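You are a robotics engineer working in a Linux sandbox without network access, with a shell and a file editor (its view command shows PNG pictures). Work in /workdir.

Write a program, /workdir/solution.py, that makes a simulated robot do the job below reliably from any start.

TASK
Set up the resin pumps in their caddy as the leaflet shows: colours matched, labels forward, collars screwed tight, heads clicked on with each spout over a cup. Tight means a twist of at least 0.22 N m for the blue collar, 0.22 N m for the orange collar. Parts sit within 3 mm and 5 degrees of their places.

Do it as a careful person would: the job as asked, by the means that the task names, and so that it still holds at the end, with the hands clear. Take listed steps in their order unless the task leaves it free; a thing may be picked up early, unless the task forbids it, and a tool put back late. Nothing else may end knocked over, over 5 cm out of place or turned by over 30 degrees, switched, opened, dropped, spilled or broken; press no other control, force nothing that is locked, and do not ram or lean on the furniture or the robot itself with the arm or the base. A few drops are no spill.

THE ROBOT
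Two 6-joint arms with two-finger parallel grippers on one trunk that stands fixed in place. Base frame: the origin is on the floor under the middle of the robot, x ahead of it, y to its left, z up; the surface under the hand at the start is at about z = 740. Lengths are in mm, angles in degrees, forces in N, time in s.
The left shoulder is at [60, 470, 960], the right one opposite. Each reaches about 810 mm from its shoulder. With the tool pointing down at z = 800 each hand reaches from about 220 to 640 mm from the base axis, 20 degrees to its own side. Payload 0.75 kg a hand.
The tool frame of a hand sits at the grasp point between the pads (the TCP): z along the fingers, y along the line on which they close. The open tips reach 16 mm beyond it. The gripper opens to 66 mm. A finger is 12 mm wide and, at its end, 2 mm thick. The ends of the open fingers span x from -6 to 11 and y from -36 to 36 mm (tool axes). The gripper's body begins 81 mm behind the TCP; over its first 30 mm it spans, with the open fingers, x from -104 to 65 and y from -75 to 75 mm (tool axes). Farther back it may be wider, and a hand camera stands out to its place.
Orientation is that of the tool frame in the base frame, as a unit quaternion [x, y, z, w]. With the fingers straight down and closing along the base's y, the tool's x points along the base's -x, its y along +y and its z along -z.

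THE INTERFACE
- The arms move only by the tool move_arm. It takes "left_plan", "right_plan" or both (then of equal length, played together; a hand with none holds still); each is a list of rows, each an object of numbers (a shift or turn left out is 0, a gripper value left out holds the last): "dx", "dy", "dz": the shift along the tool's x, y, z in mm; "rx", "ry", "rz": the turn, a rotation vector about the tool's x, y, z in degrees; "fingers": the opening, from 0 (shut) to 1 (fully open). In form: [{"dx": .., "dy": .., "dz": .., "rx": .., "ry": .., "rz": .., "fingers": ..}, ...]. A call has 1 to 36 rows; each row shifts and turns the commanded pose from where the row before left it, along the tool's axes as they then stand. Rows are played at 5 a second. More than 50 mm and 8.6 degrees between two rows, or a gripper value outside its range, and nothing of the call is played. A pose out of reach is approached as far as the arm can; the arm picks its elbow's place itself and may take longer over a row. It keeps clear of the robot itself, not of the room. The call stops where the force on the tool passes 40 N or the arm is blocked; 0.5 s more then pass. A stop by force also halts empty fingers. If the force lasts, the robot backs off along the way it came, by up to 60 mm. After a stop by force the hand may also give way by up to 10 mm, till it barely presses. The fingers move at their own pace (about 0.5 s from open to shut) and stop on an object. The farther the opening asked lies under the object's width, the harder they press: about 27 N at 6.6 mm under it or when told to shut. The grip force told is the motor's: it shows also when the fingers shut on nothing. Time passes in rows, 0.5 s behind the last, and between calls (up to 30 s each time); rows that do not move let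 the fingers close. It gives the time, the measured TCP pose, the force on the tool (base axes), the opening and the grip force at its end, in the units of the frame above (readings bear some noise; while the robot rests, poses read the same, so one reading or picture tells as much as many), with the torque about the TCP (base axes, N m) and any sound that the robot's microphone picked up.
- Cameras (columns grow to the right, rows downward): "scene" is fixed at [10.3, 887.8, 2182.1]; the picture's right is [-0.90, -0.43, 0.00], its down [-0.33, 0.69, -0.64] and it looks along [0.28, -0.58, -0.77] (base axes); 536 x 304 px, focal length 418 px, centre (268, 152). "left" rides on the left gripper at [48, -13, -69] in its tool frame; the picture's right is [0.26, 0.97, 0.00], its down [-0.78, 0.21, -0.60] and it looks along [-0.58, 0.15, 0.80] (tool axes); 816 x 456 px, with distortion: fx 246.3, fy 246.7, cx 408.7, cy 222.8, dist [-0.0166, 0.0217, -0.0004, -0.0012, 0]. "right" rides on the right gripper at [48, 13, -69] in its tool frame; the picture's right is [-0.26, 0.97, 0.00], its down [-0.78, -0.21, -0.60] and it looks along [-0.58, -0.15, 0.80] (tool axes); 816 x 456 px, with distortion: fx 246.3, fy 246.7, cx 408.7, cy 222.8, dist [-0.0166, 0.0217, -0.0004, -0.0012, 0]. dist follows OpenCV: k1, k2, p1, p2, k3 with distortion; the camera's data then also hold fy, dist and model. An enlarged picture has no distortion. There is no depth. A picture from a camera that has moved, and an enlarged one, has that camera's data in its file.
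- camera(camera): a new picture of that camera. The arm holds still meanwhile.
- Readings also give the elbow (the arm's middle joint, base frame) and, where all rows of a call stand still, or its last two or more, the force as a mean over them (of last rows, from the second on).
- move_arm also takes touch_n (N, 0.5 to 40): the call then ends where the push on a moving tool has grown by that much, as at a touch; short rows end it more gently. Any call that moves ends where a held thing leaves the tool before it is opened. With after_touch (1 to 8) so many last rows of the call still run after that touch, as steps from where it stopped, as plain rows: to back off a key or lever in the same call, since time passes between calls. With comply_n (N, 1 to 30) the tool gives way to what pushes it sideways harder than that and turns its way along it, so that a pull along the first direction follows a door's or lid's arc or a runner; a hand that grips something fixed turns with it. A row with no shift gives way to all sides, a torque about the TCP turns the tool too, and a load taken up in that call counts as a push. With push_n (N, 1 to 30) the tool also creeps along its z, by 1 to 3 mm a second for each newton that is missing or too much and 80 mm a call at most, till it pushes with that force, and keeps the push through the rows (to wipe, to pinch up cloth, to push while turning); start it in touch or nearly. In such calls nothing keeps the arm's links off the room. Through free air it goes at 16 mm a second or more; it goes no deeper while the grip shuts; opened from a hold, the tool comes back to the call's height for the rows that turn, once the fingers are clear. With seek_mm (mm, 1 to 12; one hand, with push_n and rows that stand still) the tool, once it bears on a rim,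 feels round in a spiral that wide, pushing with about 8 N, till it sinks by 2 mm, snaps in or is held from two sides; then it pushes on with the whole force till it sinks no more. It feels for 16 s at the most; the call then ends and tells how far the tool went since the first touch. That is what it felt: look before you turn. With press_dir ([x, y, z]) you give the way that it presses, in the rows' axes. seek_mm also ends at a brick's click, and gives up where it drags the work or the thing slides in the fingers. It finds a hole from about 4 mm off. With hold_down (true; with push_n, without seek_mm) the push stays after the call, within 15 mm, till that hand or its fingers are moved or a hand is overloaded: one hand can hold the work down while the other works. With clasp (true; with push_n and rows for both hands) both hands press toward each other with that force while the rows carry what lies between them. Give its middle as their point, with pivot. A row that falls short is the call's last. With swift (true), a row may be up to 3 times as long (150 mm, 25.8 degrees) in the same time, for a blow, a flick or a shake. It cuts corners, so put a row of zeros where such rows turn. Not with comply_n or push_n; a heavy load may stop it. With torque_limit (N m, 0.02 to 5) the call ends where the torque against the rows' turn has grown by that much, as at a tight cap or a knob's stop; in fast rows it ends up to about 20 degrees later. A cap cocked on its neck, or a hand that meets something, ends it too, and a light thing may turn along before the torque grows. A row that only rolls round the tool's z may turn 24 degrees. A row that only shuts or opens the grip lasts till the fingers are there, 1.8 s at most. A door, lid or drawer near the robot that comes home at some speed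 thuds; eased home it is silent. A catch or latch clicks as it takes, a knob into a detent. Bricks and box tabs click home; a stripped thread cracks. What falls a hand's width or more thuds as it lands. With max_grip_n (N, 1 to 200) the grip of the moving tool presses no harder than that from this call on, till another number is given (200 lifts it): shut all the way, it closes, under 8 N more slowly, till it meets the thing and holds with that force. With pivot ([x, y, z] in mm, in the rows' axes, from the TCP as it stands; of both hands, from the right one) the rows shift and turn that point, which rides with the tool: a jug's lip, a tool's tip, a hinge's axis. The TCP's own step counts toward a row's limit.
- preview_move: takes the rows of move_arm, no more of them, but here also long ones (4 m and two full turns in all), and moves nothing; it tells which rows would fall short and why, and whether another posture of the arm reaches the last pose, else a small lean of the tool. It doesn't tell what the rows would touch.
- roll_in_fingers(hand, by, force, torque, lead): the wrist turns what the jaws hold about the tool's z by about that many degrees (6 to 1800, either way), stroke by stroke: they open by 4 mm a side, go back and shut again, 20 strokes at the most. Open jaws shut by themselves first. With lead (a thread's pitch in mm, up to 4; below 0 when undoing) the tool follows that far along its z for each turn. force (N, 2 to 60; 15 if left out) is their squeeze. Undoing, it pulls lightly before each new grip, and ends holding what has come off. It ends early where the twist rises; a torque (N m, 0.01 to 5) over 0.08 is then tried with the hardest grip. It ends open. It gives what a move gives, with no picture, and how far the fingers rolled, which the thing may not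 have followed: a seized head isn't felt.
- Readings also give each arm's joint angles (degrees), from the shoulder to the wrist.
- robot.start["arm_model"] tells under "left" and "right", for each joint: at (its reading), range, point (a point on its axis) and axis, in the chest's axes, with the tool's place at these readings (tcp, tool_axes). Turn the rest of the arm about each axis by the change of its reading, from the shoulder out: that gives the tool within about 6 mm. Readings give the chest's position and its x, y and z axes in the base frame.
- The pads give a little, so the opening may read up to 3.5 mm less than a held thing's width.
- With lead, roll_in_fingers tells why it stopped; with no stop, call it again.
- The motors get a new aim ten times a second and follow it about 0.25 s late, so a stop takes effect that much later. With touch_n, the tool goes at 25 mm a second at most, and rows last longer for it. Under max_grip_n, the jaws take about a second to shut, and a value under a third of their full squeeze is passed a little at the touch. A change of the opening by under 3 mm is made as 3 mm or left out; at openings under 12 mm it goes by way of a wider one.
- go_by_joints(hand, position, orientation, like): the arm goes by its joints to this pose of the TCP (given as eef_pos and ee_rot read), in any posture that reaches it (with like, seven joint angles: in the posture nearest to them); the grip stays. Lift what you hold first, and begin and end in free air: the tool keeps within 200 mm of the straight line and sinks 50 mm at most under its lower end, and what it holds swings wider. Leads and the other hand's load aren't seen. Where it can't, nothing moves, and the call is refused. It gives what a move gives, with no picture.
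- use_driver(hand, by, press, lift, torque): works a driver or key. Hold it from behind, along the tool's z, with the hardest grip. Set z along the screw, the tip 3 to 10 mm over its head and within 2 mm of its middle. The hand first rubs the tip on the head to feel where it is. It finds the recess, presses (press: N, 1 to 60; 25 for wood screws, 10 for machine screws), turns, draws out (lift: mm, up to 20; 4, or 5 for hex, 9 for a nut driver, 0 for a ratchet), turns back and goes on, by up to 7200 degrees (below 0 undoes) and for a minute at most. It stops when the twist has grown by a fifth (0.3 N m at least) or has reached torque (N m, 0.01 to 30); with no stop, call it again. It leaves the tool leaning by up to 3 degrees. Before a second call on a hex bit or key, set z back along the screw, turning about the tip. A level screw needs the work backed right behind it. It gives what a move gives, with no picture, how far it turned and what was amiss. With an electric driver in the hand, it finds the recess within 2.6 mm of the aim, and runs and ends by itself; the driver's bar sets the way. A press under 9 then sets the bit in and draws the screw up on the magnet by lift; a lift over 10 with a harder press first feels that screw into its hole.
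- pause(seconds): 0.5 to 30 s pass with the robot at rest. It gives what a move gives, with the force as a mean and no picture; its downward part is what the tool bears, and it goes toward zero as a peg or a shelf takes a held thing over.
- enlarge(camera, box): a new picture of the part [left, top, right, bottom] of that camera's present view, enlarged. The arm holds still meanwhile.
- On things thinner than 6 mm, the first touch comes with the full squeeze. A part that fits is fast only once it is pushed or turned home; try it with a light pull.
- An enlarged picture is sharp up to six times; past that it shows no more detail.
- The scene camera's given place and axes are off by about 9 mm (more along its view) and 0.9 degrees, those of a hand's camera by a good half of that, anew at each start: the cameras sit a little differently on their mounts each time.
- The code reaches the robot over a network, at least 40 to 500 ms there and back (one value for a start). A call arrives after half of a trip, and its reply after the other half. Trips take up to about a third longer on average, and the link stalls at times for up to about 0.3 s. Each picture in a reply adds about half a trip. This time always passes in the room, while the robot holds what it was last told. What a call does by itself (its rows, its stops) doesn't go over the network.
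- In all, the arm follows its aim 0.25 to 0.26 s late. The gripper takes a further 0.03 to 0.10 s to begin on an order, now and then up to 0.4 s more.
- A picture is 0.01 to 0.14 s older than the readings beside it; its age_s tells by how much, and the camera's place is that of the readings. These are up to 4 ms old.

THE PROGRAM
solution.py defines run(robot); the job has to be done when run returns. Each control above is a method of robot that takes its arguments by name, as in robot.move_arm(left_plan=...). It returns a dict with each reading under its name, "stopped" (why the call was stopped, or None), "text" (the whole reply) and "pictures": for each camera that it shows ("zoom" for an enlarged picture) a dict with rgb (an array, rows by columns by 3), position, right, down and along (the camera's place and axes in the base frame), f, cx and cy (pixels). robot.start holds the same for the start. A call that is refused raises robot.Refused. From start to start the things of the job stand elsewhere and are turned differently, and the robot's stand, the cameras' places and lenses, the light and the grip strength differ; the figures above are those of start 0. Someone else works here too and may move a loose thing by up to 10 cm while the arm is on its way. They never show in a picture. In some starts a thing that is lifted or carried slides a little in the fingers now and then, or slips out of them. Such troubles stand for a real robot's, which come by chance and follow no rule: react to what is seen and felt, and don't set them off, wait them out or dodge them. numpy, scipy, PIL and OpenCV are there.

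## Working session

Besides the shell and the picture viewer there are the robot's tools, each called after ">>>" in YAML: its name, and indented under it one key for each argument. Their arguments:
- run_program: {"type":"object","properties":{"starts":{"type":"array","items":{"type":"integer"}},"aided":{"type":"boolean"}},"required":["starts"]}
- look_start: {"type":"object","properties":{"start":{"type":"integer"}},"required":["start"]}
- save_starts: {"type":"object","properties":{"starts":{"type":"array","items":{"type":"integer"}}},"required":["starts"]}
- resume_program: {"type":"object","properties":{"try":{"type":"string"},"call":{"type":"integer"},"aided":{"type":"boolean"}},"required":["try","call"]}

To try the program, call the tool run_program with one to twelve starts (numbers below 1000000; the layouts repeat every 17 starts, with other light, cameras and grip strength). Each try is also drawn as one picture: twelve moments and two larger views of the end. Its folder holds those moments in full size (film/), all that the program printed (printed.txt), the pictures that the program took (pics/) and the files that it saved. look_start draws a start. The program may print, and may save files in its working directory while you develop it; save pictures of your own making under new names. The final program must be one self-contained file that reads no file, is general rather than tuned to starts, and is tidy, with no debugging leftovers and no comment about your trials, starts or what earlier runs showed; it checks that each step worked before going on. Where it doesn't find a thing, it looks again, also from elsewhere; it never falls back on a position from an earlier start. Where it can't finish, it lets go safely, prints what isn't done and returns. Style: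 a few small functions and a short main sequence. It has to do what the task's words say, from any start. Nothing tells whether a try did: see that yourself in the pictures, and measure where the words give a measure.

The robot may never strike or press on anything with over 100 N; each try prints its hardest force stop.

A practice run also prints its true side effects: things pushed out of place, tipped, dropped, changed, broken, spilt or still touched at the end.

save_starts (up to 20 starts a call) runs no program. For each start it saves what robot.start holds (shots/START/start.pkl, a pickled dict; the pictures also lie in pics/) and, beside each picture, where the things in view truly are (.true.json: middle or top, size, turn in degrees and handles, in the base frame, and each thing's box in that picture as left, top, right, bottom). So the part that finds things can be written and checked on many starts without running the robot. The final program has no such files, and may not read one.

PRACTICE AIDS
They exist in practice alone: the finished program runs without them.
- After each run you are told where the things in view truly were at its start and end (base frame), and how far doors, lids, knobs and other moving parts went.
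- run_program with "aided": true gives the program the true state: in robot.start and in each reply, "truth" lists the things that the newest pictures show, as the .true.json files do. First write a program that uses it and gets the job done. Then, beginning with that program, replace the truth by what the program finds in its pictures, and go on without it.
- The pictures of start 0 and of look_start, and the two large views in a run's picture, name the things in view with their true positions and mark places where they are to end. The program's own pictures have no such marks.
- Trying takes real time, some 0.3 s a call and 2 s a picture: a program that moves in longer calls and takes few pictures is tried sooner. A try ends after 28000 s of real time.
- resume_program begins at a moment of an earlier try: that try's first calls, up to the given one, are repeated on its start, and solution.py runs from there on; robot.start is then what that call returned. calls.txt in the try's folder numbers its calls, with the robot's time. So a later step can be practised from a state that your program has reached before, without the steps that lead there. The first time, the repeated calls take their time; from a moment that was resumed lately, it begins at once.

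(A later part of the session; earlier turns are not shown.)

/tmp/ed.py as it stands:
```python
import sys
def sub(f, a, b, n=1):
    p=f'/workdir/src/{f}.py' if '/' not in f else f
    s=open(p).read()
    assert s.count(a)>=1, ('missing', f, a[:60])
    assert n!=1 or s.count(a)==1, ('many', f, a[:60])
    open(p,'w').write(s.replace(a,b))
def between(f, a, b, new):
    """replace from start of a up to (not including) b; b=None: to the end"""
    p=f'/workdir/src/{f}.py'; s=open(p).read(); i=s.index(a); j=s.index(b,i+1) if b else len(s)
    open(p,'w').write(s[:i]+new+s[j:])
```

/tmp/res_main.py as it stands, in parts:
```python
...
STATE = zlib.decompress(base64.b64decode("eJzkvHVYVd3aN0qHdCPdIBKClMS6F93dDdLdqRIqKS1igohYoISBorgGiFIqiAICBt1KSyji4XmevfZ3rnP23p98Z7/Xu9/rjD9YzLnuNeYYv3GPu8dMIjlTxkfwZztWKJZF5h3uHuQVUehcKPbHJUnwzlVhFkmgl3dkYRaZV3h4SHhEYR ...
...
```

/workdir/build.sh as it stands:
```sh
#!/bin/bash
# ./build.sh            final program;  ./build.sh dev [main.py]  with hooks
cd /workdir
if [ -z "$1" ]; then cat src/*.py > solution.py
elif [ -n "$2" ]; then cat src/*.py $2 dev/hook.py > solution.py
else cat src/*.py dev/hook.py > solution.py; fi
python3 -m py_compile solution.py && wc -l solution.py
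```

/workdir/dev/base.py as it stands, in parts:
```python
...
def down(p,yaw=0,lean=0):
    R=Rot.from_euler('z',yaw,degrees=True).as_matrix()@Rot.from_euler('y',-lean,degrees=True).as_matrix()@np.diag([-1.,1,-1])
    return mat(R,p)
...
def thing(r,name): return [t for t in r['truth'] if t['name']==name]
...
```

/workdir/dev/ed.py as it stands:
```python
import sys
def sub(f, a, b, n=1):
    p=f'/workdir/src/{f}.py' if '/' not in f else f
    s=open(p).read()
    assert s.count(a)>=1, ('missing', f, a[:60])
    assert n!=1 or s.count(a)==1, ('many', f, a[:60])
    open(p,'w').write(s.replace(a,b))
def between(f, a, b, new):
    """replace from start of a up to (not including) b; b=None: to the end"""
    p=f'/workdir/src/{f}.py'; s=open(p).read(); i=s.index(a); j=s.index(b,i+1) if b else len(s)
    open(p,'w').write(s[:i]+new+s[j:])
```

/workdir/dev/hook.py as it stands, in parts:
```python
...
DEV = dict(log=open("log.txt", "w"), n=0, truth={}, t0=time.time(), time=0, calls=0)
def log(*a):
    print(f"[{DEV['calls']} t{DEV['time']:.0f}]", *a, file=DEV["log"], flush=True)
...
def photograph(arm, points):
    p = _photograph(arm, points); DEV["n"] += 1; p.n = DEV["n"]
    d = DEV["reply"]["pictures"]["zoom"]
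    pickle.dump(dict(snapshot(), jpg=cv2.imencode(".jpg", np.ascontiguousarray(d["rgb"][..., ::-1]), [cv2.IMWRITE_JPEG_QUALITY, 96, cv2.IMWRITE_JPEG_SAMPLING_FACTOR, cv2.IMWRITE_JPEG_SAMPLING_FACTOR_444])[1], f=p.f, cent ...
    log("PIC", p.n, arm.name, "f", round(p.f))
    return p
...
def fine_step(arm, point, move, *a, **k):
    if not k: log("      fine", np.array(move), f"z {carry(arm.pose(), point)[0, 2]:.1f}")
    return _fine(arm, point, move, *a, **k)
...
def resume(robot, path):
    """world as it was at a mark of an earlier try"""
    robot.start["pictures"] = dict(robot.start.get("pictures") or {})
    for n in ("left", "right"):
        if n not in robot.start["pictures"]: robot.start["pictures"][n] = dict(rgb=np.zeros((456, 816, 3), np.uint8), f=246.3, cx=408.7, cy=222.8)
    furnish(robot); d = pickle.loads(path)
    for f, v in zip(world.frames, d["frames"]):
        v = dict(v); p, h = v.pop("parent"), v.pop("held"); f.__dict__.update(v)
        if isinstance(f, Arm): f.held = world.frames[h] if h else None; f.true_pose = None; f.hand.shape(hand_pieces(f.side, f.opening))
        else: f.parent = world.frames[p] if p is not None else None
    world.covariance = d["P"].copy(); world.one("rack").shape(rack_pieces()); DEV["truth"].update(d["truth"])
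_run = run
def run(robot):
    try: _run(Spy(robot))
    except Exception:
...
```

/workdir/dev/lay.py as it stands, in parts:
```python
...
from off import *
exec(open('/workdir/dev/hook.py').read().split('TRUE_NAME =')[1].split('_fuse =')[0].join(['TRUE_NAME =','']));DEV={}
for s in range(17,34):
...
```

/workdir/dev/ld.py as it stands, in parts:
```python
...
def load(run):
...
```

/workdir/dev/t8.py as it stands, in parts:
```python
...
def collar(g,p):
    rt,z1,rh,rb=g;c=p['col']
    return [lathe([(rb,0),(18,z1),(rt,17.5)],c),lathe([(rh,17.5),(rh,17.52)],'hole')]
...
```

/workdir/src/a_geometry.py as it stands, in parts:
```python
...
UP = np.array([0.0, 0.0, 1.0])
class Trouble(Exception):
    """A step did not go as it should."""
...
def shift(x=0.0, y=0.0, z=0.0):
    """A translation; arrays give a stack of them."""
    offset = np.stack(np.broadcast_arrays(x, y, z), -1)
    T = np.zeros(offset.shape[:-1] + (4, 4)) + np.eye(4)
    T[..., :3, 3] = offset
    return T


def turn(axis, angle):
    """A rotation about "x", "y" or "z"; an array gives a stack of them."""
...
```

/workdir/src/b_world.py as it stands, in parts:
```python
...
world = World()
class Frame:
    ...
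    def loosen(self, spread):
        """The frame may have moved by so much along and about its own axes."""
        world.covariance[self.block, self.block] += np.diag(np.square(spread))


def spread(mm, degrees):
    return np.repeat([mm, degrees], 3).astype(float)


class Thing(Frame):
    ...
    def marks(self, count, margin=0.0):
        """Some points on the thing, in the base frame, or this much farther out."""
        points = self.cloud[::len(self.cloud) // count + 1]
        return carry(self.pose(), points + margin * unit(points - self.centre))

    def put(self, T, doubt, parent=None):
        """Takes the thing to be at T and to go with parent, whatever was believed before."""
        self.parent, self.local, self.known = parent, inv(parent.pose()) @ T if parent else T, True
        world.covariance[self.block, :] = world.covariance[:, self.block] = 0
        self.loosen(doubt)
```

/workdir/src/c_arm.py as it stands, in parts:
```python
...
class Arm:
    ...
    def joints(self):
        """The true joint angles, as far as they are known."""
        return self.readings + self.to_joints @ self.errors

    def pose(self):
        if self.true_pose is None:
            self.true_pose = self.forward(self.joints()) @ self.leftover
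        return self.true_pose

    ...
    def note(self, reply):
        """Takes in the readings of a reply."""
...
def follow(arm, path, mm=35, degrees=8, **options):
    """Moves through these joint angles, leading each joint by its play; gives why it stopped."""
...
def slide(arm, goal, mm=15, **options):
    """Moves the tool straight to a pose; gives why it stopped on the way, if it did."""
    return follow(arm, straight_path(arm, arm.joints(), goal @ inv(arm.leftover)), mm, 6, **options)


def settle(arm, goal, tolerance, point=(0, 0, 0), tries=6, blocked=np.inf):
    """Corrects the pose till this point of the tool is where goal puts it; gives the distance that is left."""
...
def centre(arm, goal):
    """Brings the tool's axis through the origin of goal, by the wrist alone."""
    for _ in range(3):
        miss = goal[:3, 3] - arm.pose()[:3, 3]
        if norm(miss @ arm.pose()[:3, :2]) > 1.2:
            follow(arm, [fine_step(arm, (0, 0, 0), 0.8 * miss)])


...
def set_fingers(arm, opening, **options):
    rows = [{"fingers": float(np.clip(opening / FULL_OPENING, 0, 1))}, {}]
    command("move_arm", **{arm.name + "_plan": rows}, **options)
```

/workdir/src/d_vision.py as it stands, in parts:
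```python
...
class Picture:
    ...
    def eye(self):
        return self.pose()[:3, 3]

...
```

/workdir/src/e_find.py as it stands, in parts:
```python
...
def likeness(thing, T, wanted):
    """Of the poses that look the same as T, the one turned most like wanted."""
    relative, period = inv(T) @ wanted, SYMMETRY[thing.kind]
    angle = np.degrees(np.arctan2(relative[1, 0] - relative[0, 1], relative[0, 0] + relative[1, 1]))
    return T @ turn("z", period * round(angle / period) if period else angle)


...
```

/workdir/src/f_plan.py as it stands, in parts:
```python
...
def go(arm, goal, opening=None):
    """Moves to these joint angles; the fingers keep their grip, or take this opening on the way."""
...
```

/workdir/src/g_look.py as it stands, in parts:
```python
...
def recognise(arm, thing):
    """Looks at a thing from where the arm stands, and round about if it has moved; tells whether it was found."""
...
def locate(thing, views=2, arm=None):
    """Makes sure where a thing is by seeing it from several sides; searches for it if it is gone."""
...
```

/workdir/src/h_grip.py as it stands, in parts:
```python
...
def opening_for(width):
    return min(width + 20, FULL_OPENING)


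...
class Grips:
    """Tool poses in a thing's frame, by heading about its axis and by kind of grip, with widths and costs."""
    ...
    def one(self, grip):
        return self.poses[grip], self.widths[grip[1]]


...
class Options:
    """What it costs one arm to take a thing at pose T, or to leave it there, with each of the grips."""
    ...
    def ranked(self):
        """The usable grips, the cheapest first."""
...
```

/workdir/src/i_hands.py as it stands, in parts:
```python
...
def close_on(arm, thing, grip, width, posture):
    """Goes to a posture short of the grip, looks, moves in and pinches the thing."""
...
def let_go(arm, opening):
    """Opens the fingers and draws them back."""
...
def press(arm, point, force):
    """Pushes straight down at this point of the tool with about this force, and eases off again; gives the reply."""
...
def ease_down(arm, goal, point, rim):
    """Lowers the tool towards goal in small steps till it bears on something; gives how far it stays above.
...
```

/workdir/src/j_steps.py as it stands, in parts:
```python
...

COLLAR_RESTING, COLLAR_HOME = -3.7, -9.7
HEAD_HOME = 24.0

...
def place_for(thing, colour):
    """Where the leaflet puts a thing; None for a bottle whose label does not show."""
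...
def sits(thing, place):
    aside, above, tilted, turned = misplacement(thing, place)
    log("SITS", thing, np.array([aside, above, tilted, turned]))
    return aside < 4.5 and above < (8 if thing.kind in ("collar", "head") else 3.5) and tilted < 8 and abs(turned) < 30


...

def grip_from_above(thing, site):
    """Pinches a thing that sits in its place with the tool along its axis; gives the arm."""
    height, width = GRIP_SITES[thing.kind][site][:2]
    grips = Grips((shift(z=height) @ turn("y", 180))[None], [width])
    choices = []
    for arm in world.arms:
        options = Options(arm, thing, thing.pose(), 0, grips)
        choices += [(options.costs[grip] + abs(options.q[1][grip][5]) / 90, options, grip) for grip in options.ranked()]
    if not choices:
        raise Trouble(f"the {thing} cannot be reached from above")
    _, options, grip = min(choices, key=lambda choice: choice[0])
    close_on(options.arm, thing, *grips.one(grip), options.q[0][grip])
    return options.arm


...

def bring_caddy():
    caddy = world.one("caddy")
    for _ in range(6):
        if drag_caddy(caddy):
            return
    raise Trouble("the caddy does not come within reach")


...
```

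```bash
cd /workdir/dev && python3 - <<'P'
from ed import *
between('j_steps','def grip_from_above(thing, site):','def bring_caddy():','''def grip_from_above(thing, height, width):
    """Pinches a thing that sits in its place with the tool along its axis; gives the arm."""
    grips, choices = Grips((shift(z=height) @ turn("y", 180))[None], [width]), []
    for arm in world.arms:
        options = Options(arm, thing, thing.pose(), 0, grips)
        choices += [(options.costs[grip] + abs(options.q[1][grip][5]) / 90, options, grip) for grip in options.ranked()]
    if not choices:
        raise Trouble(f"the {thing} cannot be reached from above")
    _, options, grip = min(choices, key=lambda choice: choice[0])
    close_on(options.arm, thing, *grips.one(grip), options.q[0][grip])
    return options.arm


def spin(arm, angle, pace, sink=0.0, **options):
    """Turns the tool about its axis by the last joint while it sinks by so much; gives why it stopped."""
    end = fine_step(arm, (0, 0, 0), -sink * UP, sinking=True) + angle * np.eye(6)[5]
    return follow(arm, np.linspace(arm.joints(), end, int(abs(angle) / 5) + 2)[1:], 35, pace, **options)


def stroke(arm, collar, angle, pace, torque):
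    """Takes a fresh grip on the collar and screws it on; tells whether it came to resist with this torque."""
    set_fingers(arm, opening_for(COLLAR_WIDTH))
    spin(arm, -STROKE / 2 - arm.readings[5], 8)
    goal = likeness(collar, collar.pose(), arm.pose() @ turn("y", 180)) @ shift(z=COLLAR_GRIP) @ turn("y", 180)
    settle(arm, goal, 2, tries=3)
    centre(arm, goal)
    set_fingers(arm, 0)
    if abs(arm.opening - COLLAR_WIDTH + 1) > 3:
        raise Trouble(f"the fingers have missed the {collar}")
    start, thread = arm.readings[5], max(collar.local[2, 3] - COLLAR_HOME, 0)
    stopped = spin(arm, angle, pace, min(angle * PITCH / 360, thread), torque_limit=torque)
    collar.local = shift(z=-min((arm.readings[5] - start) * PITCH / 360, thread)) @ collar.local
    log("ROLL", round(arm.readings[5] - start), torque, stopped)
    return "torque" in (stopped or "")


def tighten(collar):
    """Screws a collar down till it resists, proves the twist slowly, and sees that it is all the way down."""
    arm = grip_from_above(collar, COLLAR_GRIP, COLLAR_WIDTH)
    tight = any(stroke(arm, collar, STROKE, 8, 0.15) and stroke(arm, collar, 20, 1, TIGHT) for _ in range(9))
    if DEV.get("series"):
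        for t in (0.2, 0.25, 0.3, 0.35, 0.4): stroke(arm, collar, 15, 1, t); photograph(arm, collar.marks(50, 10)); log(DEV["truth"]["blue collar"], DEV["truth"]["square resin bottle"])
    let_go(arm, opening_for(COLLAR_WIDTH))
    collar.loosen(spread(2, 2))
    locate(collar, 1)
    sits(collar, place_for(collar, collar.colour))


''')
sub('j_steps','''COLLAR_RESTING, COLLAR_HOME = -3.7, -9.7
''','''COLLAR_RESTING, COLLAR_HOME, COLLAR_GRIP, COLLAR_WIDTH = -3.7, -13.7, 15.0, 35.7
PITCH, STROKE, TIGHT = 3.0, 268, 0.24
''')
P
cd /workdir; cat > dev/m_screw.py <<'P'

def run(robot):
    resume(robot, STATE); DEV["tz"] = 1; DEV["series"] = 1
    tighten(world.one("collar", "blue"))
P
grep -n "def between" -A8 dev/ed.py; grep -c "def bring_caddy" src/j_steps.py; dev/mkres 017_start11 400 dev/m_screw.py
```

```text
8:def between(f, a, b, new):
9-    """replace from start of a up to (not including) b; b=None: to the end"""
10-    p=f'/workdir/src/{f}.py'; s=open(p).read(); i=s.index(a); j=s.index(b,i+1) if b else len(s)
11-    open(p,'w').write(s[:i]+new+s[j:])
1
2135 solution.py
```

>>> resume_program:
  try: "017_start11"
  call: 400
  aided: true

```text
start 11: the program ran to its end; ended at 802 s after 70 calls; force stops 0; side effects: none; picture: runs/022_start11/film.png
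truly, at the start (base frame, mm): pump caddy middle [570.0, -106.0, 760.0], turned -90.0 degrees; square resin bottle middle [579.0, 102.0, 812.0], turned -85.0 degrees; blue pump middle [595.0, -378.0, 830.0], turned -85.0 degrees; dosing cup middle [474.0, 111.0, 769.0], turned -56.0 degrees; square hardener bottle middle [495.0, 236.0, 812.0], turned 156.0 degrees; orange pump middle [588.0, -298.0, 830.0], turned -85.0 degrees; dosing cup middle [415.0, 212.0, 769.0], turned -12.0 degrees; blue collar middle [402.0, -257.0, 754.0], turned -13.0 degrees; blue pump head middle [369.0, -458.0, 752.0], turned -138.0 degrees; orange collar middle [602.0, -443.0, 755.0], turned 12.0 degrees; orange pump head middle [515.0, -400.0, 769.0], turned -64.0 degrees; bottle board middle [507.0, 137.0, 744.0], turned -94.0 degrees; pump board middle [517.0, -344.0, 806.0], turned -85.0 degrees; leaflet middle [762.0, -18.0, 873.0], turned -89.0 degrees
truly, at the end (base frame, mm): pump caddy middle [336.0, -93.0, 760.0], turned -177.0 degrees; square resin bottle middle [392.0, -118.0, 820.0], turned -179.0 degrees; blue pump middle [392.0, -118.0, 842.0], turned -25.0 degrees; dosing cup middle [474.0, 111.0, 769.0], turned -56.0 degrees; square hardener bottle middle [283.0, -123.0, 820.0], turned -177.0 degrees; orange pump middle [284.0, -122.0, 842.0], turned -176.0 degrees; dosing cup middle [415.0, 212.0, 769.0], turned -12.0 degrees; blue collar middle [392.0, -118.0, 880.0], turned -130.0 degrees; blue pump head middle [369.0, -458.0, 752.0], turned -138.0 degrees; pump board middle [516.0, -348.0, 806.0], turned -84.0 degrees; bottle board middle [507.0, 137.0, 744.0], turned -94.0 degrees; leaflet middle [762.0, -18.0, 873.0], turned -89.0 degrees
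```

```bash
cd /workdir; W=260 dev/lg 022_start11 | grep -v "PIC"
```

```text
[0] >> tighten blue collar
[1] right 24 [395.0, -122.6, 949.1] F [-9.2, -8.1, -1.7] w 55.4 Tz 0.08 q6 1.9 
[2] right 4 [394.8, -120.8, 943.9] F [-0.3, -1.5, 2.4] w 55.4 Tz 0.06 q6 1.1 
[3] blue collar q 0.89 seen 0.89 chi 1 [6.8 -3.1 1.1] tilt 1/0 yaw -102/-115
[4] right 5 [393.5, -120.2, 922.3] F [1.7, 2.1, 2.9] w 55.4 Tz -0.04 q6 1.6 
[5] blue collar q 0.86 seen 0.88 chi 1 [6.8 -3.1 1.1] tilt 1/0 yaw -102/-115
[6] right 5 [392.7, -120.8, 897.6] F [1.5, 1.0, 2.6] w 55.4 Tz 0.08 q6 1.0 
[7] right 2 {'max_grip_n': 200} [392.9, -121.2, 897.3] F [0.5, 1.5, 4.6] w 33.9 Tz 0.06 q6 1.0 
[8] right 2 [392.5, -121.7, 896.1] F [-2.7, -2.0, 0.5] w 55.8 Tz 0.04 q6 1.0 
[9] right 19 [392.6, -123.0, 894.5] F [-2.5, -1.7, 1.0] w 55.8 Tz 0.10 q6 -133.4 
[10] right 3 [393.4, -120.4, 896.3] F [-1.3, -2.8, 0.2] w 55.8 Tz 0.00 q6 -133.8 
[10] fine [0.2 -1.1 0.6] z 895.5
[11] right 3 [393.6, -120.7, 896.3] F [-4.4, -3.7, -1.2] w 55.8 Tz 0.05 q6 -133.8 
[12] right 2 [393.8, -120.9, 896.4] F [-3.9, -3.7, 0.1] w 35.1 Tz 0.03 q6 -133.8 
[13] right 36 {'torque_limit': 0.15} [393.9, -120.4, 894.2] F [0.6, 1.6, 0.2] w 35.1 Tz -0.15 q6 133.9 
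[13] ROLL 268 0.15 None
[14] right 2 [393.7, -120.9, 894.3] F [-3.7, -4.2, -1.5] w 56.2 Tz -0.05 q6 134.2 
[15] right 36 [394.9, -120.5, 894.9] F [-1.8, -2.1, -0.4] w 56.2 Tz 0.13 q6 -133.9 
[15] fine [-0.9 -1.1 -0. ] z 894.1
[16] right 3 [394.2, -121.8, 895.0] F [-0.2, -0.1, -0.1] w 56.2 Tz 0.07 q6 -134.1 
[17] right 2 [394.4, -121.8, 895.1] F [0.3, -0.6, -0.2] w 34.7 Tz -0.02 q6 -134.1 
[18] right 36 {'torque_limit': 0.15} [392.8, -120.0, 893.4] F [-1.4, -2.2, 0.5] w 34.3 Tz -0.10 q6 133.8 
[18] ROLL 268 0.15 None
[19] right 2 [392.9, -120.3, 893.5] F [0.6, -0.2, 0.2] w 55.4 Tz -0.01 q6 134.0 
[20] right 36 [394.2, -120.9, 893.7] F [-1.7, -0.7, -0.7] w 55.4 Tz 0.12 q6 -133.5 
[21] right 2 [394.3, -121.1, 893.7] F [-1.1, -0.6, -0.6] w 34.3 Tz -0.01 q6 -134.0 
[22] right 36 {'torque_limit': 0.15} [393.5, -119.9, 892.3] F [-3.4, -3.9, -0.2] w 33.9 Tz -0.09 q6 133.8 
[22] ROLL 268 0.15 None
[23] right 2 [393.7, -120.2, 892.3] F [1.1, 1.3, 0.6] w 56.2 Tz -0.05 q6 134.0 
[24] right 36 [393.2, -120.6, 892.5] F [-1.2, 0.3, 0.2] w 56.2 Tz 0.04 q6 -133.9 
[25] right 3 [396.0, -123.5, 891.4] F [7.6, 8.7, -1.1] w 56.2 Tz 0.06 q6 -134.1 
[26] right 3 [394.3, -122.8, 890.6] F [8.8, 8.4, -1.4] w 56.2 Tz 0.01 q6 -134.1 
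[27] right 2 [393.8, -122.4, 890.9] F [6.9, 6.4, -0.3] w 33.9 Tz 0.04 q6 -134.1 
[28] right 36 {'torque_limit': 0.15} [391.8, -120.7, 888.7] F [1.7, 1.2, 0.6] w 33.9 Tz -0.11 q6 133.7 
[28] ROLL 268 0.15 None
[29] right 2 [390.0, -122.6, 888.8] F [-4.6, -5.7, -0.2] w 55.8 Tz -0.05 q6 134.0 
[30] right 36 [391.1, -122.1, 888.4] F [-1.3, -1.6, 0.3] w 55.8 Tz 0.08 q6 -133.7 
[31] right 3 [395.3, -123.3, 891.6] F [-7.3, -7.2, -0.9] w 55.8 Tz 0.10 q6 -134.0 
[32] right 3 [396.0, -121.8, 890.0] F [1.9, 1.1, 2.7] w 55.8 Tz -0.08 q6 -133.9 
[33] right 3 [393.0, -121.9, 885.8] F [3.5, 2.5, 2.6] w 55.8 Tz -0.08 q6 -133.7 
[34] right 2 [392.6, -121.9, 885.8] F [-3.2, -5.1, 0.1] w 33.9 Tz -0.04 q6 -133.7 
[35] right 36 {'torque_limit': 0.15} [393.7, -121.7, 885.8] F [-0.3, -1.0, -1.0] w 34.3 Tz 0.29 q6 -103.6 stopped in row 6 (right hand): the torque grew by the amount asked; the commanded pose is now the measured one
[35] ROLL 30 0.15 stopped in row 6 (right hand): the torque grew by the amount asked; the commanded pose is now the measured one
[36] right 2 [393.4, -121.3, 885.9] F [0.4, -0.2, 0.0] w 56.2 Tz 0.07 q6 -104.5 
[37] right 6 [393.7, -121.8, 885.9] F [-0.9, -1.4, -0.2] w 56.2 Tz 0.09 q6 -134.2 
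[38] right 2 [393.6, -121.5, 886.0] F [-0.7, -0.2, 0.2] w 33.9 Tz 0.15 q6 -134.5 
[39] right 23 {'torque_limit': 0.24} [393.6, -121.3, 885.9] F [-0.3, 0.5, -0.5] w 33.9 Tz 0.03 q6 -131.4 stopped in row 5 (right hand): the torque grew by the amount asked; the commanded pose is now the measured one
[39] ROLL 3 0.24 stopped in row 5 (right hand): the torque grew by the amount asked; the commanded pose is now the measured one
[40] right 2 [393.4, -121.2, 885.8] F [-0.2, 1.1, 0.1] w 56.2 Tz 0.10 q6 -131.5 
[41] right 3 [393.9, -121.7, 885.8] F [-1.1, 0.0, 0.4] w 56.2 Tz 0.09 q6 -134.1 
[42] right 3 [393.4, -122.3, 886.0] F [-3.1, -2.0, -3.1] w 56.2 Tz 0.05 q6 -134.6 
[43] right 2 [393.2, -122.1, 886.9] F [-1.3, -1.0, 0.3] w 33.9 Tz 0.03 q6 -134.6 
[44] right 18 {'torque_limit': 0.2} [392.9, -122.3, 886.9] F [0.7, 0.5, 0.7] w 33.9 Tz 0.12 q6 -134.0 stopped in row 3 (right hand): the torque grew by the amount asked; the commanded pose is now the measured one
[44] ROLL 1 0.2 stopped in row 3 (right hand): the torque grew by the amount asked; the commanded pose is now the measured one
[45] [{'name': 'blue collar', 'centre': [392.0, -119.0, 880.0], 'size': [36.0, 36.0, 18.0], 'yaw': -129.0, 'tilt': 1, 'foot_top_z': [871.0, 889.0]}] [{'name': 'square resin bottle', 'centre': [392.0, -118.0, 820.0], 'size': [56.0, 56.0, 128.0], 'yaw': -178.0, 
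[46] right 2 [392.9, -122.2, 886.9] F [0.4, -0.1, 1.0] w 56.2 Tz -0.04 q6 -134.5 
[47] right 3 [393.1, -122.4, 886.9] F [1.5, 0.6, -0.5] w 56.2 Tz -0.07 q6 -133.7 
[48] right 2 [393.0, -122.3, 887.0] F [0.1, -0.4, 0.0] w 33.9 Tz -0.01 q6 -133.7 
[49] right 17 {'torque_limit': 0.25} [393.0, -122.2, 887.0] F [0.1, 1.1, 0.9] w 33.9 Tz 0.13 q6 -132.7 stopped in row 4 (right hand): the torque grew by the amount asked; the commanded pose is now the measured one
[49] ROLL 1 0.25 stopped in row 4 (right hand): the torque grew by the amount asked; the commanded pose is now the measured one
[50] [{'name': 'blue collar', 'centre': [392.0, -119.0, 880.0], 'size': [36.0, 36.0, 18.0], 'yaw': -129.0, 'tilt': 1, 'foot_top_z': [871.0, 889.0]}] [{'name': 'square resin bottle', 'centre': [392.0, -118.0, 820.0], 'size': [56.0, 56.0, 128.0], 'yaw': -178.0, 
[51] right 2 [393.3, -122.6, 887.0] F [1.1, 0.3, 0.4] w 56.2 Tz 0.08 q6 -132.9 
[52] right 3 [392.9, -122.1, 887.0] F [-0.1, 0.1, -0.2] w 56.2 Tz 0.06 q6 -134.3 
[53] right 2 [393.1, -122.2, 887.0] F [3.5, 3.7, 2.9] w 33.9 Tz -0.00 q6 -134.5 
[54] right 18 {'torque_limit': 0.3} [392.8, -122.0, 887.0] F [1.3, 0.3, 0.5] w 33.9 Tz 0.08 q6 -133.2 stopped in row 4 (right hand): the torque grew by the amount asked; the commanded pose is now the measured one
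[54] ROLL 1 0.3 stopped in row 4 (right hand): the torque grew by the amount asked; the commanded pose is now the measured one
[55] [{'name': 'blue collar', 'centre': [392.0, -119.0, 880.0], 'size': [36.0, 36.0, 18.0], 'yaw': -129.0, 'tilt': 1, 'foot_top_z': [871.0, 889.0]}] [{'name': 'square resin bottle', 'centre': [392.0, -118.0, 820.0], 'size': [56.0, 56.0, 128.0], 'yaw': -178.0, 
[56] right 2 [392.3, -121.8, 887.1] F [0.3, 0.2, -1.0] w 56.2 Tz 0.08 q6 -133.7 
[57] right 3 [392.6, -122.0, 887.1] F [1.1, 0.0, -0.1] w 56.2 Tz 0.12 q6 -133.9 
[58] right 2 [392.7, -122.2, 887.0] F [0.4, 0.8, 1.6] w 33.9 Tz 0.01 q6 -134.1 
[59] right 18 {'torque_limit': 0.35} [392.6, -122.1, 887.0] F [-1.0, 0.7, 2.2] w 33.9 Tz 0.19 q6 -132.8 stopped in row 4 (right hand): the torque grew by the amount asked; the commanded pose is now the measured one
[59] ROLL 1 0.35 stopped in row 4 (right hand): the torque grew by the amount asked; the commanded pose is now the measured one
[60] [{'name': 'blue collar', 'centre': [392.0, -119.0, 880.0], 'size': [36.0, 36.0, 18.0], 'yaw': -130.0, 'tilt': 0, 'foot_top_z': [871.0, 889.0]}] [{'name': 'square resin bottle', 'centre': [392.0, -118.0, 820.0], 'size': [56.0, 56.0, 128.0], 'yaw': -178.0, 
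[61] right 2 [393.0, -122.2, 887.0] F [0.3, 1.8, 1.3] w 56.2 Tz 0.01 q6 -132.8 
[62] right 3 [392.5, -121.7, 887.0] F [-0.1, 1.4, -0.4] w 56.2 Tz 0.06 q6 -134.3 
[62] fine [1. -0.2 0.7] z 886.2
[63] right 3 [392.9, -122.0, 887.0] F [-2.1, -2.9, -0.4] w 56.2 Tz 0.05 q6 -134.3 
[64] right 2 [393.2, -122.3, 887.1] F [-3.0, -2.4, -0.3] w 33.9 Tz 0.03 q6 -134.2 
[65] right 17 {'torque_limit': 0.4} [393.3, -121.3, 887.1] F [-0.5, 0.6, -0.2] w 33.9 Tz -0.07 q6 -130.8 stopped in row 6 (right hand): the torque grew by the amount asked; the commanded pose is now the measured one
[65] ROLL 3 0.4 stopped in row 6 (right hand): the torque grew by the amount asked; the commanded pose is now the measured one
[66] [{'name': 'blue collar', 'centre': [392.0, -118.0, 880.0], 'size': [36.0, 36.0, 18.0], 'yaw': -130.0, 'tilt': 0, 'foot_top_z': [871.0, 888.0]}] [{'name': 'square resin bottle', 'centre': [392.0, -118.0, 820.0], 'size': [56.0, 56.0, 128.0], 'yaw': -179.0, 
[66] >> let_go right 55.7
[67] right 2 [393.5, -121.6, 887.1] F [-0.2, 0.3, -0.6] w 56.2 Tz -0.03 q6 -130.8 
[68] right 6 [392.8, -121.7, 927.4] F [0.6, -1.3, -4.2] w 56.2 Tz 0.00 q6 -130.8 
[68] >> locate blue collar 1
[69] right 5 [384.8, -132.9, 967.3] F [7.8, 8.8, 0.3] w 65.9 Tz -0.11 q6 -116.8 
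[70] blue collar q 0.89 seen 0.80 chi 0 [6.5 -2.4 1.6] tilt 0/0 yaw -102/-130
[70] SITS blue collar [2.7 -7.5 1.1 -0. ]
[70] real 100 cpu 4
```

```bash
cd /workdir; python3 - <<'P'
import pickle,glob,collections
for f in sorted(glob.glob('runs/01[67]*/calls.pkl')):
    c,s=pickle.load(open(f,'rb'))
    if not c: continue
    for i,(n,k,r) in enumerate(c):
        ex={a:b for a,b in r.items() if not a.startswith(('left','right','text','chest','time','stop'))}
        if ex and n!='enlarge': print(f[5:17],i+1,n,str(ex)[:150])
P
ls runs/017_start11/s*.pkl; dev/ls_ 017_start11 380
```

```text
016_start0/c 184 move_arm {'the left tool went since the first touch': [8.1, 1.0, -0.3]}
016_start2/c 194 move_arm {'the left tool went since the first touch': [1.5, -2.1, -0.4]}
017_start11/ 408 roll_in_fingers {'fingers rolled': 205.0, 'strokes': 5}
017_start11/ 409 roll_in_fingers {'fingers rolled': 3.0, 'strokes': 3}
017_start11/ 410 roll_in_fingers {'fingers rolled': 3.0, 'strokes': 3}
017_start11/ 470 roll_in_fingers {'fingers rolled': 516.0, 'strokes': 5}
017_start11/ 471 roll_in_fingers {'fingers rolled': 224.0, 'strokes': 3}
017_start11/ 472 roll_in_fingers {'fingers rolled': 0.0, 'strokes': 0}
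017_start2/c 366 roll_in_fingers {'fingers rolled': 177.0, 'strokes': 5}
017_start2/c 367 roll_in_fingers {'fingers rolled': 3.0, 'strokes': 3}
017_start2/c 368 roll_in_fingers {'fingers rolled': 3.0, 'strokes': 3}
017_start2/c 379 roll_in_fingers {'fingers rolled': 309.0, 'strokes': 6}
017_start2/c 380 roll_in_fingers {'fingers rolled': 3.0, 'strokes': 3}
017_start2/c 381 roll_in_fingers {'fingers rolled': 0.0, 'strokes': 0}
017_start2/c 396 roll_in_fingers {'fingers rolled': 150.0, 'strokes': 2}
017_start2/c 397 roll_in_fingers {'fingers rolled': 0.0, 'strokes': 0}
017_start2/c 398 roll_in_fingers {'fingers rolled': 0.0, 'strokes': 0}
runs/017_start11/s075.pkl
runs/017_start11/s142.pkl
runs/017_start11/s177.pkl
runs/017_start11/s221.pkl
runs/017_start11/s269.pkl
runs/017_start11/s310.pkl
runs/017_start11/s352.pkl
runs/017_start11/s400.pkl
runs/017_start11/s414.pkl
runs/017_start11/s457.pkl
runs/017_start11/s476.pkl
runs/017_start11/s487.pkl
runs/017_start11/s643.pkl
runs/017_start11/s731.pkl
[392] ease 4.4 [392] wiggle right  [395] ease 3.4 [400] refit 1 [400] SITS blue collar [2.5 5.3 1. -0. ] 
[400] tighten blue collar [408] ROLL {'stopped': None, 'time': 713.3, 'stops so far': 1, 'fingers rolled': 205.0, 'strokes': 5} [409] ROLL {'stopped': 'the arm has no room for the strokes', 'time': 770.0, 'stops so far': 1, 'fingers rolled': 3.0, 'strokes': 3} [410] ROLL {'stopped': None, 'time': 832.9, 'stops so far': 1, 'fingers rolled': 3.0, 'strokes': 3} [414] SITS blue collar [2.2 4.4 0.8 -0. ] 
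[414] install orange collar orange [416] SITS orange collar [449.7 -126.5 22.8 0. ] [416] plan 4.4 right w35.7 h105 lean0 at[0. -0. 19.5] None [290.5 -124. 875.9] [452] ease -6.5 [457] refit 1 [457] SITS orange collar [0.6 5.2 0.4 -0. ] 
[457] tighten orange collar [470] ROLL {'stopped': None, 'time': 993.0, 'stops so far': 1, 'fingers rolled': 516.0, 'strokes': 5} [471] ROLL {'stopped': 'the grip shut on nothing', 'time': 1061.4, 'stops so far': 1, 'fingers rolled': 224.0, 'strokes': 3} [472] ROLL {'stopped': 'the jaws are shut, and hold nothing', 'time': 1063.5, 'stops so far': 1, 'fingers rolled': 0.0, 'strokes': 0} [476] SITS orange collar [1.3 1.1 1.1 -0. ] 
[476] install blue head blue [478] SITS blue head [324.6 -147.2 178.5 -140.4] [478] plan 9.6 right w17.0 h120 lean170 at[0.9 -1.5 -3.8] w26.0 h210 lean40 at[0. 0. 19.] [400.1 -118. 907.9] 
[487] !! install the fingers did not get hold of the blue head [487] recover 
[487] install blue head blue [489] SITS blue head [325.1 -148.3 178.4 -140.1] [489] plan 9.7 right w17.0 h120 lean170 at[0.9 -1.5 -3.8] w26.0 h210 lean40 at[0. 0. 19.] [400.1 -118. 907.9] [501] hand_over right 26.0 [538] ease 1.6 [544] refit 0 [547] refit 0 [550] refit 0 [551] scan right 15 
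[643] !! install cannot find the blue head [643] recover 
[643] install blue head blue [643] scan right 15 
[731] !! install cannot find the blue head [731] recover 
[731] install blue head blue [731] scan right 15 
[823] !! install cannot find the blue head [823] recover [823] real 832 
```

```bash
cd /workdir; W=200 dev/lg 017_start11 526 551; cat dev/w2.py
```

```text
[526] PIC 151 left f 411
[526] blue head q 0.92 seen 0.97 chi 0 [8. -0.9 0.4] tilt 1/2 yaw 93/-177
[527] PIC 152 right f 927
[527] blue head q 0.92 seen 0.76 chi 1 [8.2 -0.9 0.2] tilt 1/2 yaw 93/-177
[527] blue pump q 0.82 seen 0.12 chi 3 [8.6 -1.2 -0.4] tilt 1/0 yaw -42/-17
[527] blue pump q 0.95 seen 0.12 chi 1 [8.6 -1.2 -0.4] tilt 1/0 yaw -42/-17
[527] fine [0.1 0.9] 3 [0.3 0.3 0. ] z 932.2
[528] left 3 [392.4, -115.9, 939.1] F [-1.8, 2.7, 1.0] w 24.2 stops so far: 1
[528] fine [0.8 0.2] 0 [-0.5 -0.2 0. ] z 924.9
[529] left 3 [392.3, -115.5, 938.4] F [-3.8, 4.6, 1.0] w 24.2 stops so far: 1
[529] fine [0.9 -0.3] 0 [-0.7 -0.3 0.1] z 924.1
[530] left 3 [394.9, -116.1, 938.8] F [0.6, -1.4, 2.1] w 24.2 stops so far: 1
[530] fine [-1.8 0.4] 0 [-0.3 0.2 -0.6] z 924.5
[531] left 3 [392.5, -115.3, 936.9] F [-4.0, 5.2, 1.1] w 24.2 stops so far: 1
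[531] fine [0.7 -0.5] 3 [-0.7 -0.2 -0.1] z 922.6
[532] left 3 [393.7, -116.6, 932.8] F [-0.7, -1.5, 3.2] w 24.2 stops so far: 1
[532] fine [-0.6 0.9] 0 [-0.5 -0.1 -0.2] z 918.6
[533] left 3 [392.6, -114.6, 927.8] F [-4.3, 7.6, -0.6] w 24.2 stops so far: 1
[533] fine [0. -0.] 3 [-0. -0. -0.] z 913.5
[534] left 3 [392.6, -115.0, 923.9] F [-7.0, 10.3, 1.8] w 24.2 stops so far: 1
[534] fine [0. -0.] 3 [-0. -0. -0.] z 909.6
[535] left 3 [393.1, -116.0, 923.8] F [-5.5, 7.8, 3.2] w 24.2 stops so far: 1
[535] fine [0. 0.] 3 [-0. -0. -0.] z 909.5
[536] left 3 [393.5, -116.3, 923.7] F [-6.0, 10.3, 3.9] w 24.2 stops so far: 1
[536] fine [-0. 0.] 3 [-0. -0. -0.] z 909.4
[537] left 3 [394.2, -117.4, 923.5] F [-2.3, 2.3, 7.0] w 24.2 stops so far: 1
[537] fine [-0. 0.] 3 [-0. -0. -0.] z 909.2
[538] left 3 [394.8, -118.5, 923.6] F [-3.5, 4.3, 7.2] w 24.2 stops so far: 1
[538] << ease_down 1.6
[539] left 6 {'push_n': 20, 'press_dir': [0.6731935337436925, 0.04282176496951702, 0.7382254144707936]} [396.8, -124.5, 923.3] F [-2.6, 0.2, 16.9] w 23.8 stops so far: 1
[539] >> let_go left 44.2
[540] left 2 [392.8, -116.4, 887.0] F [0.2, -1.8, 2.2] w 43.7 stops so far: 1
[541] left 6 [381.2, -85.9, 909.6] F [6.2, -11.9, -1.9] w 43.7 stops so far: 1
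[541] >> locate blue head 1
[542] left 19 [260.9, 484.6, 997.9] F [4.4, -1.5, 1.9] w 43.7 stops so far: 1
[543] right 11 [381.2, -110.6, 982.7] F [-6.2, -7.6, -2.4] w 65.9 stops so far: 1
[544] PIC 153 right f 680
[544] << refit 0
[545] PIC 154 right f 322
[546] right 14 [321.6, -64.9, 943.6] F [0.4, -1.5, 2.2] w 65.9 stops so far: 1
[547] PIC 155 right f 1021
[547] << refit 0
[548] PIC 156 right f 291
[549] right 20 [329.9, -102.0, 959.4] F [3.2, 9.4, -0.6] w 65.9 stops so far: 1
[550] PIC 157 right f 606
[550] << refit 0
[551] PIC 158 right f 329
[551] >> scan right 15
from off import *
run=sys.argv[1];ims=[]
for n in map(int,sys.argv[2:]):
    p=pic(run,n);ims.append(draw(p))
mont(ims,'/workdir/v/a.png',3,600)
```

```bash
cd /workdir/dev && python3 w2.py 017_start11 151 152 153 155 157 158 && echo ok
```

```text
ok
```

View /workdir/v/a.png

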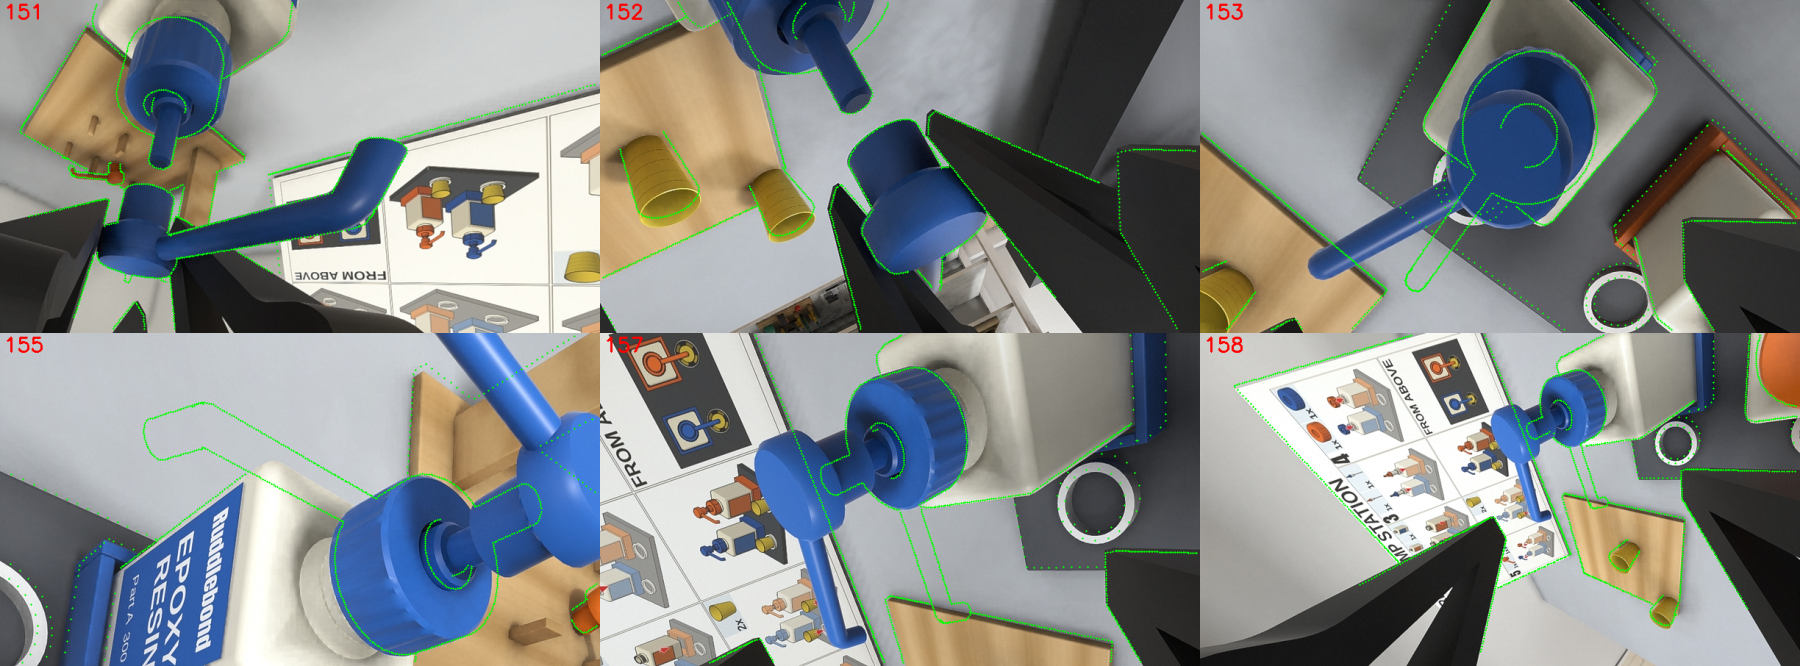

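```bash
cd /workdir; cat > dev/mkres <<'E'
#!/bin/bash
# mkres RUN CALL|pNNN main.py : dev build that resumes from the mark at that call (or the state at a picture)
cd /workdir; python3 - "$@" <<'P'
import sys,base64,zlib,pickle
run,call,main=sys.argv[1:4]
d=pickle.load(open(f'runs/{run}/'+(call if call[0]=='p' else f's{int(call):03d}')+'.pkl','rb'));d.pop('jpg',0)
b=base64.b64encode(zlib.compress(pickle.dumps(d))).decode()
open('/tmp/res_main.py','w').write(f'\nimport base64, zlib\nSTATE = zlib.decompress(base64.b64decode("{b}"))\n'+open(main).read())
P
./build.sh dev /tmp/res_main.py
E
cd dev; python3 - <<'P'
from ed import *
sub('/workdir/dev/hook.py','''DEV["truth"].update(d["truth"])
''','''DEV["truth"].update(d["truth"])
    for arm in world.arms:
        if arm.name + "_joint angles" in robot.start: arm.note(robot.start)
''')
sub('j_steps','COLLAR_WIDTH = -3.7, -13.7, 15.0','COLLAR_WIDTH = -3.7, -12.9, 15.0')
sub('j_steps','3.0, 268, 0.24','3.0, 268, 0.3')
between('j_steps','    if DEV.get("series"):','    let_go(arm, opening_for(COLLAR_WIDTH))','')
P
cd ..; cat > dev/m_head.py <<'P'

def run(robot):
    resume(robot, STATE)
    head, arm = world.one("head", "blue"), world.arms[0]
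    set_fingers(arm, 44)
    head.put(place_for(head, "blue").pose(), spread(2, 4), world.one("pump", "blue"))
    let_go(arm, 44)
    locate(head, 2); sits(head, place_for(head, "blue")); log(DEV["truth"]["blue pump head"])
    grips = Grips((shift(z=25) @ turn("y", 180) @ shift(-2.7, 0, -16))[None], [-8])
    arm = world.arms[1]; options = Options(arm, head, head.pose(), 0, grips)
    grip = next(options.ranked()); go(arm, options.q[0][grip], 12)
    goal = head.pose() @ grips.poses[grip]
    settle(arm, goal @ shift(z=-20), 2); recognise(arm, head); goal = head.pose() @ grips.poses[grip]
    settle(arm, goal @ shift(z=-6), 2)
    ease_down(arm, goal, (2.7, 0, 16), 0)
    for force in (6, 10, 15, 20, 25, 30, 35):
        press(arm, (2.7, 0, 16), force)
        photograph(arm, head.marks(50, 10)); log(force, DEV["truth"]["blue pump head"], DEV["truth"]["blue pump"])
    slide(arm, arm.pose() @ shift(z=-30)); locate(head, 2); sits(head, place_for(head, "blue")); log(DEV["truth"]["blue pump head"])
P
dev/mkres 017_start11 p152 dev/m_head.py
```

```text
2150 solution.py
```

>>> resume_program:
  try: "017_start11"
  call: 538
  aided: true

```text
start 11: the program ran to its end; ended at 1192 s after 28 calls; force stops 0; side effects: none; picture: runs/023_start11/film.png
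truly, at the start (base frame, mm): pump caddy middle [570.0, -106.0, 760.0], turned -90.0 degrees; square resin bottle middle [579.0, 102.0, 812.0], turned -85.0 degrees; blue pump middle [595.0, -378.0, 830.0], turned -85.0 degrees; dosing cup middle [474.0, 111.0, 769.0], turned -56.0 degrees; square hardener bottle middle [495.0, 236.0, 812.0], turned 156.0 degrees; orange pump middle [588.0, -298.0, 830.0], turned -85.0 degrees; dosing cup middle [415.0, 212.0, 769.0], turned -12.0 degrees; blue collar middle [402.0, -257.0, 754.0], turned -13.0 degrees; blue pump head middle [369.0, -458.0, 752.0], turned -138.0 degrees; orange collar middle [602.0, -443.0, 755.0], turned 12.0 degrees; orange pump head middle [515.0, -400.0, 769.0], turned -64.0 degrees; bottle board middle [507.0, 137.0, 744.0], turned -94.0 degrees; pump board middle [517.0, -344.0, 806.0], turned -85.0 degrees; leaflet middle [762.0, -18.0, 873.0], turned -89.0 degrees
truly, at the end (base frame, mm): pump caddy middle [336.0, -93.0, 760.0], turned -177.0 degrees; square resin bottle middle [392.0, -118.0, 820.0], turned -178.0 degrees; dosing cup middle [474.0, 111.0, 769.0], turned -56.0 degrees; square hardener bottle middle [282.0, -123.0, 820.0], turned -177.0 degrees; dosing cup middle [415.0, 212.0, 769.0], turned -12.0 degrees; blue collar middle [392.0, -118.0, 887.0], turned 37.0 degrees; blue pump head middle [369.0, -458.0, 752.0], turned -138.0 degrees; orange collar middle [282.0, -123.0, 884.0], turned -42.0 degrees; orange pump head middle [530.0, -407.0, 769.0], turned -58.0 degrees; pump board middle [533.0, -350.0, 806.0], turned -86.0 degrees
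Traceback (most recent call last):
  File "solution.py", line 2146, in run
    try: _run(Spy(robot))
         ~~~~^^^^^^^^^^^^
  File "solution.py", line 2039, in run
    grip = next(options.ranked()); go(arm, options.q[0][grip], 12)
StopIteration
```

```bash
cd /workdir; W=300 dev/lg 023_start11 | grep -v "PIC"
```

```text
[1] left 2 [397.5, -113.4, 908.7] F [-1.1, 1.1, 1.7] w 44.1 
[1] >> let_go left 44
[2] left 2 [397.4, -113.4, 908.4] F [-0.8, 1.6, 2.4] w 44.1 
[3] left 6 [381.1, -88.7, 930.2] F [6.6, -13.0, -1.1] w 44.1 
[3] >> locate blue head 2
[4] left 20 [261.0, 483.3, 998.5] F [0.9, 0.4, 2.4] w 44.1 
[5] right 8 [392.0, -99.1, 1020.4] F [10.7, 11.1, 3.5] w 65.9 
[6] << refit 0
[8] right 10 [322.0, -73.2, 986.7] F [2.8, 11.4, 0.4] w 65.9 
[9] << refit 0
[11] right 23 [367.5, -74.7, 1016.9] F [-7.6, -12.0, -4.4] w 65.9 
[12] << refit 0
[14] right 10 [440.3, -136.5, 1011.8] F [2.4, 0.5, 4.0] w 65.9 
[15] << refit 0
[16] >> scan right 15
[17] right 10 [390.2, -111.2, 1010.7] F [10.0, 8.9, 2.2] w 65.9 
[18] caddy q 0.95 seen 0.55 chi 1 [6.1 -2.2 0. ] tilt 0/0 yaw -177/-177
[18] board q 0.99 seen 0.39 chi 6 [6.3 -1.8 -0.2] tilt 0/0 yaw 86/-94
[18] >> scan right 15
[19] right 6 [406.6, -134.9, 999.0] F [-10.0, -6.4, -4.0] w 65.9 
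[20] caddy q 0.88 seen 0.57 chi 2 [6.4 -2. 0. ] tilt 0/0 yaw -177/-177
[20] board q 1.00 seen 0.19 chi 1 [6.3 -1.9 -0.3] tilt 0/0 yaw 86/-94
[20] >> scan right 15
[21] right 6 [542.5, -172.6, 994.0] F [-12.2, -4.9, -3.0] w 65.9 
[22] caddy q 0.77 seen 0.41 chi 2 [6.4 -2. 0. ] tilt 0/0 yaw -177/-177
[22] board q 0.99 seen 0.40 chi 3 [6.5 -1.6 -0.4] tilt 0/0 yaw 86/-94
[22] >> scan right 15
[23] right 8 [380.6, -312.9, 1002.4] F [7.7, 2.5, 0.4] w 65.9 
[24] rack q 0.56 seen 0.29 chi 18 [-10.2 2.9 -0.2] tilt 0/0 yaw -85/-86
[24] blue head q 0.91 seen 1.00 chi 0 [7.1 2.4 -1.7] tilt 178/180 yaw -47/-138
[24] blue head q 0.91 seen 1.00 chi 0 [7. 2.3 -2. ] tilt 179/180 yaw -47/-138
[25] right 8 [410.5, -451.8, 847.0] F [0.5, 0.1, 3.0] w 65.9 
[26] blue head q 0.82 seen 1.00 chi 8 [5.3 1.3 -2.6] tilt 179/180 yaw -47/-138
[27] right 12 [335.5, -407.0, 830.3] F [4.5, 3.3, -3.9] w 65.9 
[28] blue head q 0.85 seen 1.00 chi 7 [5.8 1.5 -1.8] tilt 179/180 yaw -47/-138
[28] SITS blue head [320.2 -148.3 178.1 -140.2]
[28] [{'name': 'blue pump head', 'centre': [369.0, -458.0, 752.0], 'size': [26.0, 78.0, 25.0], 'yaw': -138.0, 'tilt': 180, 'foot_top_z': [740.0, 765.0]}]
[28] Traceback (most recent call last):
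 File "solution.py", line 2146, in run
 try: _run(Spy(robot))
 ~~~~^^^^^^^^^^^^
 File "solution.py", line 2039, in run
 grip = next(options.ranked()); go(arm, options.q[0][grip], 12)
StopIteration

[28] real 245 cpu 8
```

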